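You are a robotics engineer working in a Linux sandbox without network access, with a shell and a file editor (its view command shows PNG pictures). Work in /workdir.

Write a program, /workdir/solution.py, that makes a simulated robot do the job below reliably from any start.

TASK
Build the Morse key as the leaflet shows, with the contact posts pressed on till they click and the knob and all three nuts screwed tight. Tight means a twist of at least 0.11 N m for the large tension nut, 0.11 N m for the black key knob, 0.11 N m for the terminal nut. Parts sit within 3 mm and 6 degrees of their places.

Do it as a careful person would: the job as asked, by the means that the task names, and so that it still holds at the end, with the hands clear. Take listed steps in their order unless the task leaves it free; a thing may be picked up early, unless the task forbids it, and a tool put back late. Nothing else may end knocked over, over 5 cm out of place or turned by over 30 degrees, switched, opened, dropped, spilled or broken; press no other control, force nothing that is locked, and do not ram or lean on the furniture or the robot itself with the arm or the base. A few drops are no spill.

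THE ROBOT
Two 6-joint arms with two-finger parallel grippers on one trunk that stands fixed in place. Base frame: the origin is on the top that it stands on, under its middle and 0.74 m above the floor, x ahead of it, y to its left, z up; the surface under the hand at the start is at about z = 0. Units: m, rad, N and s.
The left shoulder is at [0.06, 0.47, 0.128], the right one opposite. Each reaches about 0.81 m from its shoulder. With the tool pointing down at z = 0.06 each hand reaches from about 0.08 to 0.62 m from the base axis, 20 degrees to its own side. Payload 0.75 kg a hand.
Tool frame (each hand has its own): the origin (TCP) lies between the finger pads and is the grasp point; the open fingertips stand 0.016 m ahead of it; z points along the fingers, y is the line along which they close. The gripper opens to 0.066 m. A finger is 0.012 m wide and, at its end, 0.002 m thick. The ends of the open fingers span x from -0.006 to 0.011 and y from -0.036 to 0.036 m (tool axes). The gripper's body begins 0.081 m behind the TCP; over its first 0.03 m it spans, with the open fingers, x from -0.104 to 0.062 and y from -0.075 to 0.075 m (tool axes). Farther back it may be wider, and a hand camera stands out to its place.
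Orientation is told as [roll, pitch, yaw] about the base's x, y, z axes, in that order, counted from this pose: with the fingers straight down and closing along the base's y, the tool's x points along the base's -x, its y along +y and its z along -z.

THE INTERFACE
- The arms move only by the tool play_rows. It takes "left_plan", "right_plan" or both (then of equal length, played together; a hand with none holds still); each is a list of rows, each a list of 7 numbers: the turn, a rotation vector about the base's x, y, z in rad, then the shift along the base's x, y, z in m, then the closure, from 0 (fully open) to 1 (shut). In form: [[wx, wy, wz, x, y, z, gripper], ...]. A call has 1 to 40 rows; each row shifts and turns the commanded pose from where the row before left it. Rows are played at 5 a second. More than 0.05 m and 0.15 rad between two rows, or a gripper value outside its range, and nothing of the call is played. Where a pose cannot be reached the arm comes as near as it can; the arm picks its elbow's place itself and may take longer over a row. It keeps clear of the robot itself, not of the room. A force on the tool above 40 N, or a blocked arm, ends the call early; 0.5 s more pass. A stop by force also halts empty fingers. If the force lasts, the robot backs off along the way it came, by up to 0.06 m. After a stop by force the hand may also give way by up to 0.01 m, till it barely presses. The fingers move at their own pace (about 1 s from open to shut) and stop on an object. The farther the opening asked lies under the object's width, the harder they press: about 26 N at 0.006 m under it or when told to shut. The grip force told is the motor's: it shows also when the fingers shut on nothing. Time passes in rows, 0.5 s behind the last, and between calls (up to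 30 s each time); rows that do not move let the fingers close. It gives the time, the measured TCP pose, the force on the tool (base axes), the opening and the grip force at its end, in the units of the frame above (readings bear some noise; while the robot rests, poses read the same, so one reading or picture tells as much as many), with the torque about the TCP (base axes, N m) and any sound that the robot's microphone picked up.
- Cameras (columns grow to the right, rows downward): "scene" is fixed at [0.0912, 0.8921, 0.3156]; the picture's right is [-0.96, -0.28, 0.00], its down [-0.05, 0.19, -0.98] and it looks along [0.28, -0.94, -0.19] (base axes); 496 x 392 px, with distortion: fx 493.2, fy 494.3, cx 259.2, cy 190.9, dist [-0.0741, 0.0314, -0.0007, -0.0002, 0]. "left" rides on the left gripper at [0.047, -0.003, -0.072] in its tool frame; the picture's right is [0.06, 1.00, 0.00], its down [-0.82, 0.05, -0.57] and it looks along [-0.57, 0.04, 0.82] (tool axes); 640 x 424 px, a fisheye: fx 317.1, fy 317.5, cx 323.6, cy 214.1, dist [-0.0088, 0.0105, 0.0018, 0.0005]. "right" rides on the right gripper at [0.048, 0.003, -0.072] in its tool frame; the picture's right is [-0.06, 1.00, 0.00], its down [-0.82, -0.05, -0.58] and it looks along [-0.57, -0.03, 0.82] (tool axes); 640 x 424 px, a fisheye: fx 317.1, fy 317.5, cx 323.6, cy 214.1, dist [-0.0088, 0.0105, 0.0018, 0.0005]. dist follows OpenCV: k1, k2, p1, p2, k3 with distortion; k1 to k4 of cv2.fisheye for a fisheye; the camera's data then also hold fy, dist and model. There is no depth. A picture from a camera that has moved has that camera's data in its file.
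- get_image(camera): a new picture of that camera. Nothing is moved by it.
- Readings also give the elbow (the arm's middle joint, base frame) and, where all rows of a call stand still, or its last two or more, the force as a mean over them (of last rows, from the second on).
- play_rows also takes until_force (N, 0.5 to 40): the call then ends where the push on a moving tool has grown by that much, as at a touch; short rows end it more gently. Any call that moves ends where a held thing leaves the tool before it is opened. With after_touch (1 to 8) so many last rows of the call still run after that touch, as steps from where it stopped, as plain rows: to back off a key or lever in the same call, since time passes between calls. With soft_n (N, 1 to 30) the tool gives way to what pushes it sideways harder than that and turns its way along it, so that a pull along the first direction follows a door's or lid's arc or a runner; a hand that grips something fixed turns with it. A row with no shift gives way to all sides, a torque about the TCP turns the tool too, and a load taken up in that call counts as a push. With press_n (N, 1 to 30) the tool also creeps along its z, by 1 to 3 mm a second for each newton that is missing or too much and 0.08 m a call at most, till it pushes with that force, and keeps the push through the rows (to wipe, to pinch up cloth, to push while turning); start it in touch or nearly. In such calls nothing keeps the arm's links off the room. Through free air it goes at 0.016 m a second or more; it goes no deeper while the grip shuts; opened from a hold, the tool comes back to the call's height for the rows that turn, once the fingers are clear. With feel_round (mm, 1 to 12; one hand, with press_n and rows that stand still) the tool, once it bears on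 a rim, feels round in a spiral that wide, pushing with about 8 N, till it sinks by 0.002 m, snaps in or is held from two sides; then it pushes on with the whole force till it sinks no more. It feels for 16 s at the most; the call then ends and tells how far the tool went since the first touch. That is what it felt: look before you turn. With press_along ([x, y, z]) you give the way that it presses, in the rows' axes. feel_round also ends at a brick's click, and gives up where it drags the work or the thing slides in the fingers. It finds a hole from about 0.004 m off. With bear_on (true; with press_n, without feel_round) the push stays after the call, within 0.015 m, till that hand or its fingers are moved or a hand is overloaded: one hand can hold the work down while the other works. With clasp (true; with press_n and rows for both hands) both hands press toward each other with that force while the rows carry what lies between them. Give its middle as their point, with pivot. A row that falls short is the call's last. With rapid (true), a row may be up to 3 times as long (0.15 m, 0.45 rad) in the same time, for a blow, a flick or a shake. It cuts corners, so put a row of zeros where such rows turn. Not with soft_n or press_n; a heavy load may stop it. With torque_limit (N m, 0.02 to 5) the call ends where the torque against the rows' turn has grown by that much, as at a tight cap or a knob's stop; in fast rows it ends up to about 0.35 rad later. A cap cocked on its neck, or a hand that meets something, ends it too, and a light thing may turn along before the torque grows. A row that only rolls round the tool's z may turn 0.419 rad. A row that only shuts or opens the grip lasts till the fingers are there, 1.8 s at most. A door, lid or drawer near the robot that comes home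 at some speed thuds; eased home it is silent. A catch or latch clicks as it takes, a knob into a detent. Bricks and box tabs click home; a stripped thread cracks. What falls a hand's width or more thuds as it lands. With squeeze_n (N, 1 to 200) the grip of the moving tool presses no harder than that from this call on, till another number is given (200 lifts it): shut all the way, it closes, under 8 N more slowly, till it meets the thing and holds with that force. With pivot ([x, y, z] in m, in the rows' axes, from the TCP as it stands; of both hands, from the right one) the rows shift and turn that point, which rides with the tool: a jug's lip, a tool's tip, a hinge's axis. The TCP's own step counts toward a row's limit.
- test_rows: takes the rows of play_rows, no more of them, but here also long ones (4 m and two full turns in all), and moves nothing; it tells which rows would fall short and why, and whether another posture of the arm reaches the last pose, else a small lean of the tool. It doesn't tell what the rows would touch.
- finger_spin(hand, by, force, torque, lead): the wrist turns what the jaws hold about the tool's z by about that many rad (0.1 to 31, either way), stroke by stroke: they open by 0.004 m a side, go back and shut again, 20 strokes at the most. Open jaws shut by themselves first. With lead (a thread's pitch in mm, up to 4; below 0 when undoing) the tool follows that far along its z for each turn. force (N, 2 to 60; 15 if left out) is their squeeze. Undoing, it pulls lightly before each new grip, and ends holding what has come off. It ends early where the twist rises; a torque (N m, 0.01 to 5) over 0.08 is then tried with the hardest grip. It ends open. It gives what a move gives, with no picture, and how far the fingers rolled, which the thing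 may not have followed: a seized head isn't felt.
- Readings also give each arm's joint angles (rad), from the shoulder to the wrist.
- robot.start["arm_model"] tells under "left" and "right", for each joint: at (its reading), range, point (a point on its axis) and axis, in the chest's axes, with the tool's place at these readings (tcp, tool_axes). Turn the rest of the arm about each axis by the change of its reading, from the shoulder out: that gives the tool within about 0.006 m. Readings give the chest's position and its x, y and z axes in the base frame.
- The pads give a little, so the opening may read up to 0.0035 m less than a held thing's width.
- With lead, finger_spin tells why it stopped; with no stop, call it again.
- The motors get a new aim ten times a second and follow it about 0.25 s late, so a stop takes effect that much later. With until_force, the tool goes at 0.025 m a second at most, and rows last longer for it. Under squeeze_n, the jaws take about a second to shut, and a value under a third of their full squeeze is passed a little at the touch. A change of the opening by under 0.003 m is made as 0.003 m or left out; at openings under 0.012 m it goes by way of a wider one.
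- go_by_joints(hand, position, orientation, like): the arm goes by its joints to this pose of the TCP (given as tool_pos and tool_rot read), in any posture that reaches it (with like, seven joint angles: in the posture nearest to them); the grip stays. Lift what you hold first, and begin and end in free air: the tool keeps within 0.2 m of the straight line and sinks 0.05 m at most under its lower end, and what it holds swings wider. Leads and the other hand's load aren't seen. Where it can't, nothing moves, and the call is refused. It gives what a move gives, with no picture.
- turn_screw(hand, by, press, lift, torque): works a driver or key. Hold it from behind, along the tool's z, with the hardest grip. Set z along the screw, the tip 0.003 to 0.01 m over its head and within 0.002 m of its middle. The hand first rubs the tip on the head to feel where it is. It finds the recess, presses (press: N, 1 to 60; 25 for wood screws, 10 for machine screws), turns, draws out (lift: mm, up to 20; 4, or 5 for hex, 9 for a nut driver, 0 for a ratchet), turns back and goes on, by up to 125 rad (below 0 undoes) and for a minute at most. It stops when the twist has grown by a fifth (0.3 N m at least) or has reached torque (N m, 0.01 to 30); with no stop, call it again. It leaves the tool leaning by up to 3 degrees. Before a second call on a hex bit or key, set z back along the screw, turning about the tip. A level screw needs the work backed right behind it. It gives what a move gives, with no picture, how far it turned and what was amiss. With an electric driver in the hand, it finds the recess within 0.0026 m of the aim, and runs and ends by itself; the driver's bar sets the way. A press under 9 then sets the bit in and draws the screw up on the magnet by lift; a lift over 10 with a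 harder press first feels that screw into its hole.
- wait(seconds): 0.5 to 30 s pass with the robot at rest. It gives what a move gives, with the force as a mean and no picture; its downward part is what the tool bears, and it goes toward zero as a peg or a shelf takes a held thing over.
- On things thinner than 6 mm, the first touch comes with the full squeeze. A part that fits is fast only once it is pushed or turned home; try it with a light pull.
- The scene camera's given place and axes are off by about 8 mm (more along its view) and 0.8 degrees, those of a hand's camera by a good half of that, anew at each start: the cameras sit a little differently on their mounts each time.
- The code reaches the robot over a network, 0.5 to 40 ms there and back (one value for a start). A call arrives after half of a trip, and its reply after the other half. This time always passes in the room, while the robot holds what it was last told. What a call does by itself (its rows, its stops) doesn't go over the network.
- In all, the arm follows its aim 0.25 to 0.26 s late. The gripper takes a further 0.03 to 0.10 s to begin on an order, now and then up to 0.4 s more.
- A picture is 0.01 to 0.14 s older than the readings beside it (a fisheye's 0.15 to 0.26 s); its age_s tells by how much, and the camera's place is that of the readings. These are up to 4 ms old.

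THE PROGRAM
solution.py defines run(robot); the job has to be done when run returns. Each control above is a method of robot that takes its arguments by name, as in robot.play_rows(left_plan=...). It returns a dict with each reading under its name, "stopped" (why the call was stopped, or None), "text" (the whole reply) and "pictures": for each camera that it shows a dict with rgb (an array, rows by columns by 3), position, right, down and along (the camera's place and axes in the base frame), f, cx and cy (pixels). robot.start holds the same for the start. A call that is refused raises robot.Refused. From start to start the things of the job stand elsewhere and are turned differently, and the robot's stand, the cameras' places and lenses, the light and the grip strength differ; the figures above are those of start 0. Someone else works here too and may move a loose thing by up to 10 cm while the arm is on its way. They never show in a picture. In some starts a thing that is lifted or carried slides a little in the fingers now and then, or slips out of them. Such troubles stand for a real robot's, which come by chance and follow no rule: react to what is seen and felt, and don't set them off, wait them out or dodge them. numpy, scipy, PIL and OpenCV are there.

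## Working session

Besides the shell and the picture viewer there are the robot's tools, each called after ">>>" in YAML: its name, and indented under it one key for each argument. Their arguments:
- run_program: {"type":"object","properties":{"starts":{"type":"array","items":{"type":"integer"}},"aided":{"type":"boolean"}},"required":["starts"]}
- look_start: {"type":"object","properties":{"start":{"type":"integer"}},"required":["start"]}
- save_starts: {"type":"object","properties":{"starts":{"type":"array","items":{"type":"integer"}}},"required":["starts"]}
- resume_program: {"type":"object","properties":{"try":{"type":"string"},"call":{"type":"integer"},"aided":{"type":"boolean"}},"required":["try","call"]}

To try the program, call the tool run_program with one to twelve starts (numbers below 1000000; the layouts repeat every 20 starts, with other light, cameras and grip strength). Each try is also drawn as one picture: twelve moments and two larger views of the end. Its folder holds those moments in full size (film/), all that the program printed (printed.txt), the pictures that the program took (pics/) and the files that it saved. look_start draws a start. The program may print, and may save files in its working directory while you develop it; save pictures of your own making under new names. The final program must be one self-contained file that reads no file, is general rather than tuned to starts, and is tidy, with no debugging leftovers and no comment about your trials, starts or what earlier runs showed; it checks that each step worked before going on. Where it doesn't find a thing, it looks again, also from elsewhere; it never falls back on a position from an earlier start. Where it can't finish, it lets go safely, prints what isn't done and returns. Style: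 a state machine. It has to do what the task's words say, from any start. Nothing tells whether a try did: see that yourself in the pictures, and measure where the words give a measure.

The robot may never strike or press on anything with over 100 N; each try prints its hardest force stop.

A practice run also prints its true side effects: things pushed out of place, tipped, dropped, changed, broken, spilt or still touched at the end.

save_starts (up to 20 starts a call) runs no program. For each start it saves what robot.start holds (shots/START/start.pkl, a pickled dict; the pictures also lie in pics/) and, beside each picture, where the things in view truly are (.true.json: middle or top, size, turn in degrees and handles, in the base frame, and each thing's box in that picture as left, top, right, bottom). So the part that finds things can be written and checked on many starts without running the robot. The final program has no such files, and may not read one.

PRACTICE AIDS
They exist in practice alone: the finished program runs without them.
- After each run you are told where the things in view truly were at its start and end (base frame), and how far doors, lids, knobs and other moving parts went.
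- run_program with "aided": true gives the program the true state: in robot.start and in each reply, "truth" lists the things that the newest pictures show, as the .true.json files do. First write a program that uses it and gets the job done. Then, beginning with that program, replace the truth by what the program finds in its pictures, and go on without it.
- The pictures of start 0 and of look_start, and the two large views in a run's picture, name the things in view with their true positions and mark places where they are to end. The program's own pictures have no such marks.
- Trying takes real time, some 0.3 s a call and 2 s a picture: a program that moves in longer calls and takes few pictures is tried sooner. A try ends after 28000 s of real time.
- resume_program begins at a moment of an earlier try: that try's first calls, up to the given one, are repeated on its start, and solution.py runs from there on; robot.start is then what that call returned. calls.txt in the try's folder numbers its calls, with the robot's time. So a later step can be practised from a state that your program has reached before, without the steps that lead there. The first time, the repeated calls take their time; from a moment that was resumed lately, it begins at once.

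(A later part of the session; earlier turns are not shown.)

```bash
cd /workdir; ls; wc -l src/*; cat src/k_bench.py src/l_job.py
```

```text
built.py
dev
pics
runs
shots
solution.py
src
start0
tmp
   111 src/a_basics.py
   104 src/b_shapes.py
   156 src/c_vision.py
    67 src/d_arm.py
   125 src/e_kit.py
   340 src/f_hand.py
    63 src/g_scene.py
   275 src/h_parts.py
   115 src/i_room.py
   194 src/j_plan.py
   162 src/k_bench.py
   499 src/l_job.py
  2211 total
# --------------------------------------------------------------------------
# What is known about the things on the table
# --------------------------------------------------------------------------

LEAST_SCORE, SURE_SCORE = 0.3, 0.5
LEVER_PLAY = np.array([0.5 * DEG, 0.4 * DEG, 2 * DEG, 0.7 * MM, 0.7 * MM, 0.3 * MM])


class Spot:
    """Something loose on the table, with its best pose and score as each kind of part of its paint."""

    def __init__(self, paint):
        self.paint, self.centre, self.direction = paint, None, 0.0
        self.fits, self.kind, self.inspected = {}, None, False

    @property
    def pose(self):
        return self.fits[self.kind][1]

    def judge(self, views, kinds, terrain, least):
        """Tells whether it may be one of these kinds."""
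        fits = {kind: recognise(views, kind, self.centre, self.direction, terrain)
                for kind in kinds if kind.paint == self.paint}
        fits = {kind: fit for kind, fit in fits.items() if fit[0] > least}
        if fits:
            self.fits, self.kind = fits, max(fits, key=lambda kind: fits[kind][0])
        return bool(fits)

    def move_to(self, points):
        way = np.linalg.eigh(np.cov(points[:, :2].T))[1][:, 1]
        self.centre, self.direction = points.mean(0), math.atan2(way[1], way[0])

    def settle_as(self, kind):
        """Take the pose found for this kind as the spot's own."""
        T = self.fits[kind][1]
        way = T[:3, 2] if kind.round else T[:3, 0]
        self.kind, self.centre = kind, apply(T, kind.middle)
        if abs(way[2]) < 0.9:
            self.direction = math.atan2(way[1], way[0])

    @classmethod
    def of_part(cls, kind, T):
        spot = cls(kind.paint)
        spot.fits = {kind: (1.0, T)}
        spot.settle_as(kind)
        return spot


class Bench:
    def __init__(self, calibration, hands):
        self.calibration, self.hands = calibration, hands
        self.leaflet, self.lever_play = flat_pose((BOARD_HALF[0] + 0.02, 0, 0)), np.eye(4)
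        self.spots, self.fitted, self.clutter = [], [], []
        self.room, self.stray = None, None

    def surroundings(self):
        shoulders = [self.calibration.robot() @ pose(hand.arm.shoulder * (1, 1, 0)) for hand in self.hands]
        return [(LEAFLET, self.leaflet), (LABEL, np.eye(4))] + [(SHOULDER, T) for T in shoulders]

    def furnish(self):
        still = [(shape, np.eye(4)) for shape in [BOARD, FIXTURES] + self.clutter]
        self.room = Terrain(still + self.surroundings() + [(TRUNK, self.calibration.robot())])

    def seat(self, step):
        return self.calibration.base() @ (self.lever_play if step.with_lever else np.eye(4)) @ step.place

    def mounted(self):
        """The shapes of the fitted parts, with their poses."""
        return [(step.kind.shape, self.seat(step)) for step in self.fitted]

    def ground(self):
        return Terrain([(BASE, self.calibration.base())], self.room)

    def terrain(self, without=None):
        key = [(shape, self.calibration.base()) for shape in (BASE, FITTINGS)] + self.mounted()
        return Terrain(key + [(spot.kind.shape, spot.pose) for spot in self.spots if spot is not without], self.room)

    def study(self, view, screens=()):
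        """Measure a picture's camera pose and sort its paints."""
        view.hand.mask_fingers(view)
        register(view, self.mounted() + list(screens))
        self.paint(view)
        return view

    def paint(self, view):
        white = board_tone(view)
        view.hand.white = view.hand.white if white is None else white
        base = self.calibration.base()
        known = self.surroundings() + [(FITTINGS, base), (MARKINGS, base)] + self.mounted()
        sort_paints(view, view.hand.white, known, base)

    def follow_lever(self, view, screens):
        """The fitted lever has some play, so its pose is measured anew."""
        base, place = self.calibration.base(), LEVER_STEP.place
        kind = LEVER_WITH_PLATE if any(step.kind is PLATE for step in self.fitted) else LEVER
        screens = screens + [(step.kind.shape, self.seat(step)) for step in self.fitted if not step.with_lever]
        trials = [fit_part([view], kind, base @ place, LEVER_PLAY, (8, 5, 3), screens, np.r_[Z * yaw * DEG, 0, 0, 0])
                  for yaw in (0, -3, 3)]
        found, _, support = max(trials, key=lambda trial: trial[2])
        if support > 0.35:
            self.lever_play = inverse(base) @ found @ inverse(place)

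    def on_base(self, points):
        return (np.abs(apply(inverse(self.calibration.base()), points)[..., :2]) < BASE_HALF).all(-1)

    def blobs(self, views, ground):
        """The base's top is searched only while a part has gone astray."""
        return find_blobs(views, ground, lambda points: ~self.on_base(points) | (self.stray is not None))

    def review(self, spot, views, kinds, least):
        """Judge a spot again from close views; tells whether a part is still there."""
        ground = self.ground()
        near = [points for paint, points in self.blobs(views, ground) if paint == spot.paint and len(points) < 1600
                and np.linalg.norm((points - spot.centre)[:, :2], axis=1).min() < 0.012]
        if near:
            points = min(near, key=lambda points: norm((points.mean(0) - spot.centre)[:2]))
            if norm((points.mean(0) - spot.centre)[:2]) > 0.006 or spot.kind is LEVER:
                spot.move_to(points)
        spot.inspected = bool(near) and spot.judge(views, kinds, ground, least)
        if spot.inspected:
            spot.settle_as(spot.kind)
            self.spots = [other for other in self.spots if other is spot or norm(other.centre - spot.centre) > 0.008]
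        return spot.inspected

    def take_stock(self, views, kinds):
        """Find all loose parts of these kinds; large things of a part's paint are kept as clutter."""
        self.spots, self.clutter = [], []
        self.furnish()
        ground = self.ground()
        for paint, points in sorted(self.blobs(views, ground), key=lambda blob: -len(blob[1])):
            spot = Spot(paint)
            spot.move_to(points)
            likely = [self.stray] if self.on_base(spot.centre) else kinds
            if len(points) > 800:
                outline = cv2.convexHull(np.float32(points[:, :2] / MM))[:, 0]
                if paint != GREY:
                    self.clutter.append(Shape([Solid(np.insert(outline, 2, 0, 1), np.insert(outline, 2, 70, 1), 50)]))
            elif all(likely) and not self.on_lever(spot) and spot.judge(views, likely, ground, LEAST_SCORE):
                self.spots.append(spot)
        self.furnish()

    def add_fitted(self, step, T):
        if step.kind is LEVER:
            self.lever_play = inverse(self.calibration.base()) @ T @ inverse(step.place)
        self.fitted.append(step)
        self.spots, self.stray = [spot for spot in self.spots if not self.on_base(spot.centre)], None

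    def on_lever(self, spot):
        """Whether a spot is only the loose lever's axle or stud."""
        steel = grid(LEVER_AXLE, (-12, 12), 5).tolist() + [np.array([LEVER_STUD, 0, 15]) * MM]
        return any(np.linalg.norm((apply(s.pose, steel) - spot.centre)[:, :2], axis=1).min() < 0.009
                   for s in self.spots if s.kind is LEVER)

    def assign(self, kinds):
        """Share the spots out among the parts still wanted; returns the spots of each part or None."""
        scores = np.array([[spot.fits.get(kind, (LEAST_SCORE,))[0] for spot in self.spots] for kind in kinds])
        found = [None] * len(kinds)
        for k, i in zip(*linear_sum_assignment(scores, maximize=True)):
            if scores[k, i] > LEAST_SCORE:
                found[k] = self.spots[i]
                found[k].settle_as(kinds[k])
        return found
# --------------------------------------------------------------------------
# The job
# --------------------------------------------------------------------------

SIDES = {"left": 1, "right": -1}
OVERVIEWS = [(0.27, 0.22, 0.28), (0.22, 0.18, 0.34), (0.33, 0.2, 0.24)]
# Where each hand surveys its half of the board: x, y, yaw and the fingers' opening.
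SURVEY = [(-0.13, 0.17, 0, OPEN), (-0.01, 0.17, 0, 0.04), (0.11, 0.17, 0, OPEN),
          (0, 0.07, -1.57, 0.02), (0, 0.19, -1.57, OPEN), (0, 0.31, -1.57, OPEN)]
SURVEY_SHIFTS = [(0, 0, 0.15), (0.02, 0.05, 0.13), (-0.02, -0.04, 0.17)]
MOST_SETBACKS, MOST_PASSES = 20, 14
TRIES_ASIDE = np.array([0 * X, 0 * X, X, -X, Y, -Y]) * 1.2 * MM
FINGERTIPS, SPINNING_PADS, TIGHTENING_PADS = np.array([(3.2, 0, 16), (0.7, 0, 12.5), (2, 0, 12.5)]) * MM
ON_SEAT = np.array([1.5 * DEG, 1.5 * DEG, 2 * DEG, 0.7 * MM, 0.7 * MM, 1.5 * MM])
ON_THREAD = np.array([0.5 * DEG, 0.5 * DEG, 0.5 * DEG, MM, MM, 0.3 * MM])
ADVANCE, STROKE, PIECE, FREE_MARGIN = 0.8 * MM / math.tau, 2.8, 0.41, 7.0
TIGHT, SEATED, FREE_TWIST, HARDEST_PUSH = 0.11, 0.07, 0.04, 30.0


class State(enum.Enum):
    (LOCATE, SURVEY, CHOOSE, INSPECT, PLAN, PICK, CARRY, SET_DOWN, INSERT, CHECK, PRESS, APPROACH, SCREW, TIGHTEN,
     FINISH, RECOVER, GIVE_UP, END) = range(18)


class Job:
    """The state machine: each state is a method that returns the next state."""

    def __init__(self, robot):
        self.robot, self.calibration = robot, Calibration()
        self.hands = [Hand(robot, side, self.calibration) for side in SIDES]
        self.bench = Bench(self.calibration, self.hands)
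        self.random = np.random.default_rng(0)
        self.state, self.surveys, self.overviews = State.LOCATE, 0, []
        self.hand = self.spot = self.move = self.held = self.trouble = None
        self.begin_step()

    def advance(self):
        if self.setbacks > MOST_SETBACKS and self.held is None:
            self.state = State.GIVE_UP
        try:
            self.state = getattr(self, self.state.name.lower())()
        except Exception as error:
            self.state = self.mishap(error)

    def mishap(self, error):
        """The state to go on with after a refused call or a failed computation."""
        if self.state in (State.FINISH, State.GIVE_UP):
            return State.END
        if self.state is State.RECOVER:
            self.held, self.setbacks = None, MOST_SETBACKS
        return self.setback(f"was held up by an error: {error}", State.RECOVER)

    def begin_step(self):
        self.setbacks = self.setbacks_at_survey = self.passes = self.misses = 0
        self.height, self.tight = None, False
        self.turned, self.twists = 0.0, []
        for hand in self.hands:
            hand.clicked = False

    @property
    def done(self):
        return len(self.bench.fitted)

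    @property
    def step(self):
        return STEPS[self.done]

    @property
    def kind(self):
        return self.step.kind

    def wanted(self):
        return [step.kind for step in STEPS[self.done:]]

    def on_pin(self):
        """The pose of the part once it has been put on its pin."""
        return shifted(self.bench.seat(self.step), Z * self.height)

    def goal(self):
        """Where the part in hand is to go."""
        return self.bench.seat(self.step) @ self.move.goal if self.move.purpose == FIT else self.move.goal

    def clicked(self):
        return any(hand.clicked for hand in self.hands)

    def planner(self):
        return Planner(self.hands, self.bench.terrain(self.spot), self.kind, self.bench.seat(self.step), self.step.rise)

    def setback(self, trouble, state):
        self.trouble, self.setbacks = f"the {self.kind.name} {trouble}", self.setbacks + 1
        return state

    def note_part(self, T):
        """Keep in mind where the part now is; with None, that it lies nowhere."""
        self.bench.spots = [spot for spot in self.bench.spots if spot is not self.spot]
        self.spot = None if T is None else Spot.of_part(self.kind, T)
        self.bench.spots += [self.spot] if self.spot else []

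    def park(self, hand):
        place = self.calibration.robot() @ pose((0.27, SIDES[hand.side] * 0.42, 0.2), tool_axes())
        if norm(hand.tool[:3, 3] - place[:3, 3]) > 0.03:
            travel(hand, place, self.bench.terrain())

    def use(self, hand):
        """Work with this hand from now on; the other gets out of the way."""
        if hand is not self.hand:
            self.park(self.hands[1 - self.hands.index(hand)])
        self.hand = hand
        return hand

    def hover(self, point, gap, rolls):
        """Bring the hand that reaches a point best upright over it, its last joint at the roomiest of these rolls."""
        terrain, options = self.bench.terrain(self.spot), []
        for hand in self.hands:
            tools = np.array([upright_tool(hand, point, roll) for roll in rolls]) @ pose(-PADS)
            costs = hand.strain(tools) + terrain.crowding(tools, *hand_points(gap)) + (hand is not self.hand)
            options.append((costs.min(), hand, tools[costs.argmin()]))
        _, hand, tool = min(options, key=lambda option: option[0])
        self.use(hand).aim_gap(gap)
        travel(hand, shifted(tool, Z * 0.016), self.bench.terrain())
        return hand

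    def look_at(self, centre, wish, distance, hands):
        terrain = self.bench.terrain()
        hand, tool = outlook(hands, terrain, centre, wish, distance, self.hand)
        self.use(hand).aim_gap(OPEN)
        travel(hand, tool, terrain)
        return self.bench.study(hand.picture())

    def follow_lever(self, view, part):
        if self.kind in (PLATE, KNOB):
            self.bench.follow_lever(view, [(self.kind.shape, part)])

    def look_at_held(self):
        """Measure the part in the fingers and its seat from one picture; tells whether the part was made out."""
        view = self.hand.picture()
        support, held = self.hand.fit_held(view, self.kind, self.held)
        if support > 0.33:
            self.held = held
        self.bench.study(view, [(self.kind.shape, self.hand.tool @ self.held)])
        if self.move.purpose == FIT:
            self.follow_lever(view, self.hand.tool @ self.held)
        return support > 0.33

    def let_go(self, clearance=0.0):
        """Open the fingers and draw them back over the part and over what it sits on."""
        self.hand.relax()
        self.hand.grip(self.move.width + NARROW)
        self.held = None
        self.hand.back_off(max(0.025, clearance))

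    # ---- Finding things

    def locate(self):
        """Find the board from high above, and each camera's place on its hand."""
        x, y, z = OVERVIEWS[self.setbacks % len(OVERVIEWS)]
        self.calibration.begin((0, 0, 0))
        for hand in sorted(self.hands, key=lambda hand: SIDES[hand.side] * hand.told[1, 3]):
            travel(hand, pose((x, SIDES[hand.side] * y, z), tool_axes()), Terrain([]))
< truncated lines 346-390 >
... self.setback("was not found", State.SURVEY if self.height is None else State.CHECK)
        return State.PLAN if self.spot.inspected else State.INSPECT

    def inspect(self):
        """Make sure what the chosen thing is and how it lies, from close by and from two sides."""
        spot, views = self.spot, []
        distance = 0.056 + 0.8 * max(0, self.kind.radius - 0.02)
        across = heading(spot.direction + (math.pi / 2 if self.kind is LEVER else 0.5 * self.setbacks))
        for way in (1, -1):
            hands = [self.hand] if views else self.hands
            views.append(self.look_at(spot.centre, way * across + 1.1 * Z, distance, hands))
        if not self.bench.review(spot, views, set(self.wanted()), max(LEAST_SCORE, SURE_SCORE - 0.03 * self.setbacks)):
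            self.note_part(None)
        return State.CHOOSE

    # ---- Moving a part

    def plan(self):
        self.passes += 1
        whim = lambda count: self.random.exponential(0.7 * self.setbacks, count)
        self.move = self.planner().plan(self.spot.pose, whim)
        if self.move.hand is None or self.passes > MOST_PASSES:
            self.spot.inspected = False
            return self.setback("could not be brought to its place", State.CHOOSE)
        return State.PICK

    def pick(self):
        move, kind = self.move, self.kind
        hand = self.use(move.hand)
        hand.aim_gap(move.width + move.gap)
        self.spot.inspected = False
        if not travel(hand, backed_off(move.part @ move.hold, 0.03), self.bench.terrain()):
            return self.setback("could not be reached", State.CHOOSE)
        score, part = confirm(self.bench.study(hand.picture()), kind, move.part)
        if score < LEAST_SCORE:
            return self.setback("was not where it had been seen", State.CHOOSE)
        grasp = part @ move.hold
        hand.drive(hand.line(backed_off(grasp, 0.004), 0.009))
        if hand.settle(grasp, PADS, across=0.7 * MM, height=0.7 * MM, tilt=1.2 * DEG) < 3.5 * MM:
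            hand.grip(0)
        if not hand.holds(move.width):
            hand.grip(move.width + move.gap)
            hand.back_off(0.03)
            return self.setback("could not be gripped", State.CHOOSE)
        self.held, self.height, self.misses = between_fingers(kind, inverse(hand.tool) @ part), None, 0
        self.note_part(None)
        hand.back_off(0.015)
        return State.CARRY

    def carry(self):
        """Bring the part over its goal; if it sits otherwise in the fingers than planned, plan anew."""
        hand, move = self.hand, self.move
        over = shifted(self.goal() @ inverse(self.held), Z * (0.012 + self.step.rise * (move.purpose == FIT)))
        load = apply(self.held, self.kind.points)
        arrived = hand.holds(move.width) and travel(hand, over, self.bench.terrain(), load)
        if not hand.holds(move.width):
            self.held = None
            hand.back_off(0.02)
            return self.setback("slipped from the fingers", State.SURVEY)
        seen = self.look_at_held()
        change = step_between(pose(PADS), self.held @ move.hold @ pose(PADS))
        if move.purpose == FIT and not (seen and arrived):
            return self.reroute("could not be lined up over its pin", False)
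        if (norm(change[:3]) > 7 * DEG or norm(change[3:]) > 0.004 or not arrived) and self.setbacks <= MOST_SETBACKS:
            return self.reroute("slid in the fingers", seen)
        return State.INSERT if move.purpose == FIT else State.SET_DOWN

    def reroute(self, trouble, may_fit):
        """Find another goal for the part in hand; with none, it is put down as planned or back where it was."""
        old, move = self.move, self.move._replace(hold=inverse(self.held))
        self.move = self.planner().plan_on(move, may_fit)
        if self.move.hand is None:
            goal = (old.part if old.purpose == FIT else old.goal) @ old.hold @ self.held
            sunk = BOARD_TOP - apply(goal, self.kind.shape.corners)[:, 2].min()
            self.move = move._replace(goal=shifted(goal, Z * max(0, sunk)), purpose=LAY)
        return self.setback(trouble, State.CARRY)

    def set_down(self):
        hand, goal = self.hand, self.goal()
        tool = goal @ inverse(self.held)
        hand.drive(hand.line(shifted(tool, Z * 0.004), 0.005))
        hand.settle(shifted(tool, Z * 0.003), PADS, across=2 * MM, height=1.5 * MM, tilt=1.2 * DEG, tries=3)
        hand.dip(shifted(tool, -Z * MM), 2)
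        shift = (hand.tool @ self.held - goal)[:3, 3] * (1, 1, 0)
        self.let_go()
        self.note_part(shifted(goal, shift + Z * (BOARD_TOP - apply(goal, self.kind.shape.corners)[:, 2].min())))
        self.spot.inspected = self.move.purpose == STAND and not self.setbacks
        return State.CHOOSE

    # ---- Fitting a part

    def insert(self):
        """Set the part's hole over the pin's tip, enter it, and lower the part to its seat or to the thread."""
        hand, step = self.hand, self.step
        aside = hand.tool[:3, :3] @ TRIES_ASIDE[self.misses % len(TRIES_ASIDE)] * (1, 1, 0)
        tool_at = lambda height: shifted(self.goal() @ inverse(self.held), aside + Z * height)
        hand.drive(hand.line(tool_at(step.rise + 0.004), 0.005))
        hand.settle(tool_at(step.rise + 0.003), self.held[:3, 3], across=MM, height=1.5 * MM, tries=3)
        self.look_at_held()
        on_tip = tool_at(step.rise)
        hand.settle(hand.raised(on_tip, 0.0025), self.held[:3, 3], height=1.2 * MM)
        hand.dip(shifted(on_tip, -Z * 0.004), 2)
        for radius in (0.003, 0.0042):
            if not hand.stopped and hand.above(on_tip) > -2 * MM:
                hand.stir(radius)
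        entered = hand.above(on_tip) < -2 * MM and norm(((hand.tool - on_tip) @ self.held)[:2, 3]) < 4 * MM
        if entered:
            pace, sway = (MM, 4.5 * DEG) if self.kind is LEVER else (4 * MM, 0)
            hand.lower(tool_at(step.thread - 0.5 * MM), 4, pace, sway)
        self.calibration.doubt_base()
        if not entered and hand.holds(self.kind.width):
            self.misses += 1
            hand.drive(hand.line(tool_at(step.rise + 0.008), 0.005))
            self.look_at_held()
            if self.misses >= len(TRIES_ASIDE) or self.setbacks > MOST_SETBACKS:
                return self.reroute("did not go onto its pin", False)
            return self.setback("did not go onto its pin", State.INSERT)
        self.height, self.turned = step.thread, 0.0
        self.note_part(self.on_pin())
        if self.kind is POST and hand.holds(POST.width):
            self.bear_down(tool_at(0))
        self.let_go(step.rise - step.thread - self.kind.heights[0] + 0.016)
        return State.CHECK

    def sight(self, around):
        """The edges' support and the pose of the part on its pin, from one picture taken aslant."""
        kind, expected = self.kind, self.on_pin()
        toward_camera = unit((self.hand.tool @ self.hand.mount - expected)[:3, 3] * (1, 1, 0))
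        wish = about(2, around) @ (expected[:3, 1] if kind is LEVER else toward_camera) + Z
        hands = self.hands if around else [self.hand]
        view = self.look_at(apply(expected, kind.middle), wish, 0.06 + 0.5 * kind.radius, hands)
        self.follow_lever(view, expected)
        seat = self.bench.seat(self.step)
        starts = [self.on_pin()] + [shifted(seat, Z * height) for height in np.arange(0, self.step.rise + 0.003, 0.003)]
        if kind is LEVER:
            starts += [seat @ pose(Z * 0.009, about(1, pitch * DEG)) for pitch in (-13, 13)]
        trials = [fit_part([view], kind, start, ON_SEAT, (7, 3), self.bench.mounted()) for start in starts]
        part, _, support = max(trials, key=lambda trial: trial[2] + 0.08 * (trial is trials[0]))
        return support, part

    def check(self):
        """See how the part sits on its pin, in doubt from a second side too, and go on with what it still needs."""
        step, kind = self.step, self.kind
        self.note_part(self.on_pin())
        support, part = self.sight(0.9 * self.setbacks * (kind is not LEVER))
        if support < 0.5 or abs(part[2, 3] - self.on_pin()[2, 3]) > 2 * MM:
            support, part = max((support, part), self.sight(2.2), key=lambda sighting: sighting[0])
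        if support < 0.4:
            self.note_part(None)
            return self.setback("was not seen on its pin", State.SURVEY)
        if abs(part[2, 3] - self.on_pin()[2, 3]) > 2 * MM:
            self.height, self.tight = max(0.0, part[2, 3] - self.bench.seat(step)[2, 3]), False
        self.note_part(part)
        if kind is POST and not self.clicked():
            return self.setback("did not click", State.PRESS)
        if step.thread and not self.tight:
            return State.APPROACH
        if self.height > 2.5 * MM:
            return self.setback("does not sit down on its seat", State.PLAN)
        self.note_part(None)
        self.bench.add_fitted(step, part)
        self.begin_step()
        return State.CHOOSE

    def press(self):
        """Press the post home with the shut fingertips."""
        hand = self.hover(apply(self.on_pin(), Z * (POST.height + 0.003)), 0, (-2, -1, 0, 1, 2))
        self.bench.study(hand.picture())
        top = shifted(hand.tool, apply(self.on_pin(), Z * POST.height) - apply(hand.tool, FINGERTIPS))
        hand.drive(hand.line(shifted(top, Z * 0.007), 0.006))
        hand.settle(hand.raised(top, 0.005), FINGERTIPS, height=1.5 * MM)
        hand.dip(top)
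        self.bear_down(top)
        hand.relax()
        hand.back_off(0.025)
        return State.CHECK

    def bear_down(self, home):
        """Push ever harder, till the post clicks or the fingers slide off."""
        hand = self.hand
        for _ in range(8):
            if not (self.clicked() or hand.stopped or hand.above(home) < -0.003 or hand.lift > HARDEST_PUSH):
                hand.push(3.5)
        self.calibration.doubt_base()

    # ---- Screwing

    def approach(self):
        self.hover(apply(self.on_pin(), Z * self.kind.heights[0]), self.kind.width + ROOMY, [-STROKE])
        return State.SCREW

    def take_hold(self, roll, pads):
        """Grip the threaded part at this point of the pads, with the wrist's last joint at roll."""
        hand, kind = self.hand, self.kind
        hand.roll(roll - hand.q[5])
        view = self.bench.study(hand.picture())
        self.follow_lever(view, self.on_pin())
        part, _, support = fit_part([view], kind, self.on_pin(), ON_THREAD, (10, 5, 3), self.bench.mounted())
        grip = apply(part if support > 0.35 else self.on_pin(), Z * kind.heights[0])
        tool = upright_tool(hand, grip, roll) @ pose(-pads)
        if hand.settle(tool, pads, across=0.6 * MM, tilt=1.2 * DEG) > 2.5 * MM:
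            hand.settle(tool, pads, across=MM, height=2 * MM, tilt=2 * DEG)
        miss = apply(tool, pads) - apply(hand.tool, pads)
        if norm(miss[:2]) < 2.2 * MM and abs(miss[2]) < 3 * MM:
            hand.grip(0)
        self.calibration.doubt_base()
        return hand.holds(kind.width, 1.9 * MM)

    def release(self):
        self.hand.grip(self.kind.width + ROOMY)
        self.hand.relax()

    def stop_screwing(self, trouble):
        self.release()
        self.hand.back_off(0.025)
        return self.setback(trouble, State.CHECK)

    def twist(self, by):
        """Turn the gripped part; returns the twist that it took beyond the wrist's own friction."""
        before = self.hand.q[5]
        self.hand.roll(by)
        self.turned += self.hand.q[5] - before
        self.height = max(0.0, min(self.height, self.step.thread) - ADVANCE * (self.hand.q[5] - before))
        return self.hand.twist - FREE_TWIST

    def screw(self):
        """One stroke: at one go where the thread surely runs free, else in pieces, feeling for the seat."""
        hand, thread, seated = self.hand, self.step.thread, False
        if self.turned > thread / ADVANCE + 3 * math.tau:
            self.turned -= 2 * math.tau
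            return self.stop_screwing("did not come to its seat")
        if not self.take_hold(-STROKE, SPINNING_PADS):
            return self.stop_screwing("could not be gripped for screwing")
        if self.height > thread - ADVANCE * math.tau:
            hand.dip(shifted(hand.tool, -Z * (0.002 + max(0, self.height - thread))))
        while hand.q[5] < STROKE - 0.1 and not (seated or hand.stopped) and hand.holds(self.kind.width):
            to_go = thread / ADVANCE - self.turned
            self.twists = [self.twist(min(STROKE - hand.q[5], max(PIECE, to_go - FREE_MARGIN)))]
            seated = self.twists[0] > (SEATED if to_go < math.pi else 2 * SEATED)
        if hand.stopped:
            return self.stop_screwing("jammed")
        self.release()
        return State.TIGHTEN if seated else State.SCREW

    def tighten(self):
        """One short stroke with a fresh grip. The twist reads unsteadily, so its two highest readings count."""
        hand = self.hand
        if not self.take_hold(min(hand.q[5], STROKE - PIECE), TIGHTENING_PADS):
            return self.stop_screwing("could not be gripped for tightening")
        self.twists.append(self.twist(PIECE))
        self.release()
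        strokes, twist = len(self.twists) - 1, np.mean(sorted(self.twists)[-2:])
        self.tight = twist > TIGHT + np.interp(strokes, (1, 2, 9), (0.12, 0.045, 0.02))
        if self.tight:
            print(f"The {self.kind.name} is tight: {twist:.2f} N m after {self.turned / math.tau:.1f} turns.")
            self.height = 0.0
            hand.back_off(0.025)
            return State.CHECK
        if strokes > 1 and np.mean(self.twists) < 0.8 * SEATED:
            return State.SCREW
        return State.TIGHTEN if strokes < 12 else self.stop_screwing("could not be made tight")

    # ---- Ending

    def finish(self):
        self.park(self.hand)
        print("The Morse key is built.")
        return State.END

    def recover(self):
        """Put a held part down right where it is, draw the hand back and look round afresh."""
        hand = self.hand
        if self.held is not None:
            points = apply(hand.tool @ self.held, self.kind.points)
            hand.lower(shifted(hand.tool, Z * (self.bench.terrain().under(points) - points[:, 2]).max()))
            self.let_go()
        elif hand is not None:
            hand.grip(hand.gap + NARROW)
            hand.back_off(0.03)
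        if self.bench.room is None:
            return State.LOCATE
        return State.SURVEY if self.height is None else State.CHECK

    def give_up(self):
        """Draw the hands away, which hold nothing by now, and tell what is left."""
        print(f"Not done: {', '.join(kind.name for kind in self.wanted())} ({self.trouble}).")
        if self.hand is not None:
            self.hand.back_off(0.03)
            self.park(self.hand)
        return State.END


def run(robot):
    job = Job(robot)
    while job.state is not State.END:
        job.advance()
```

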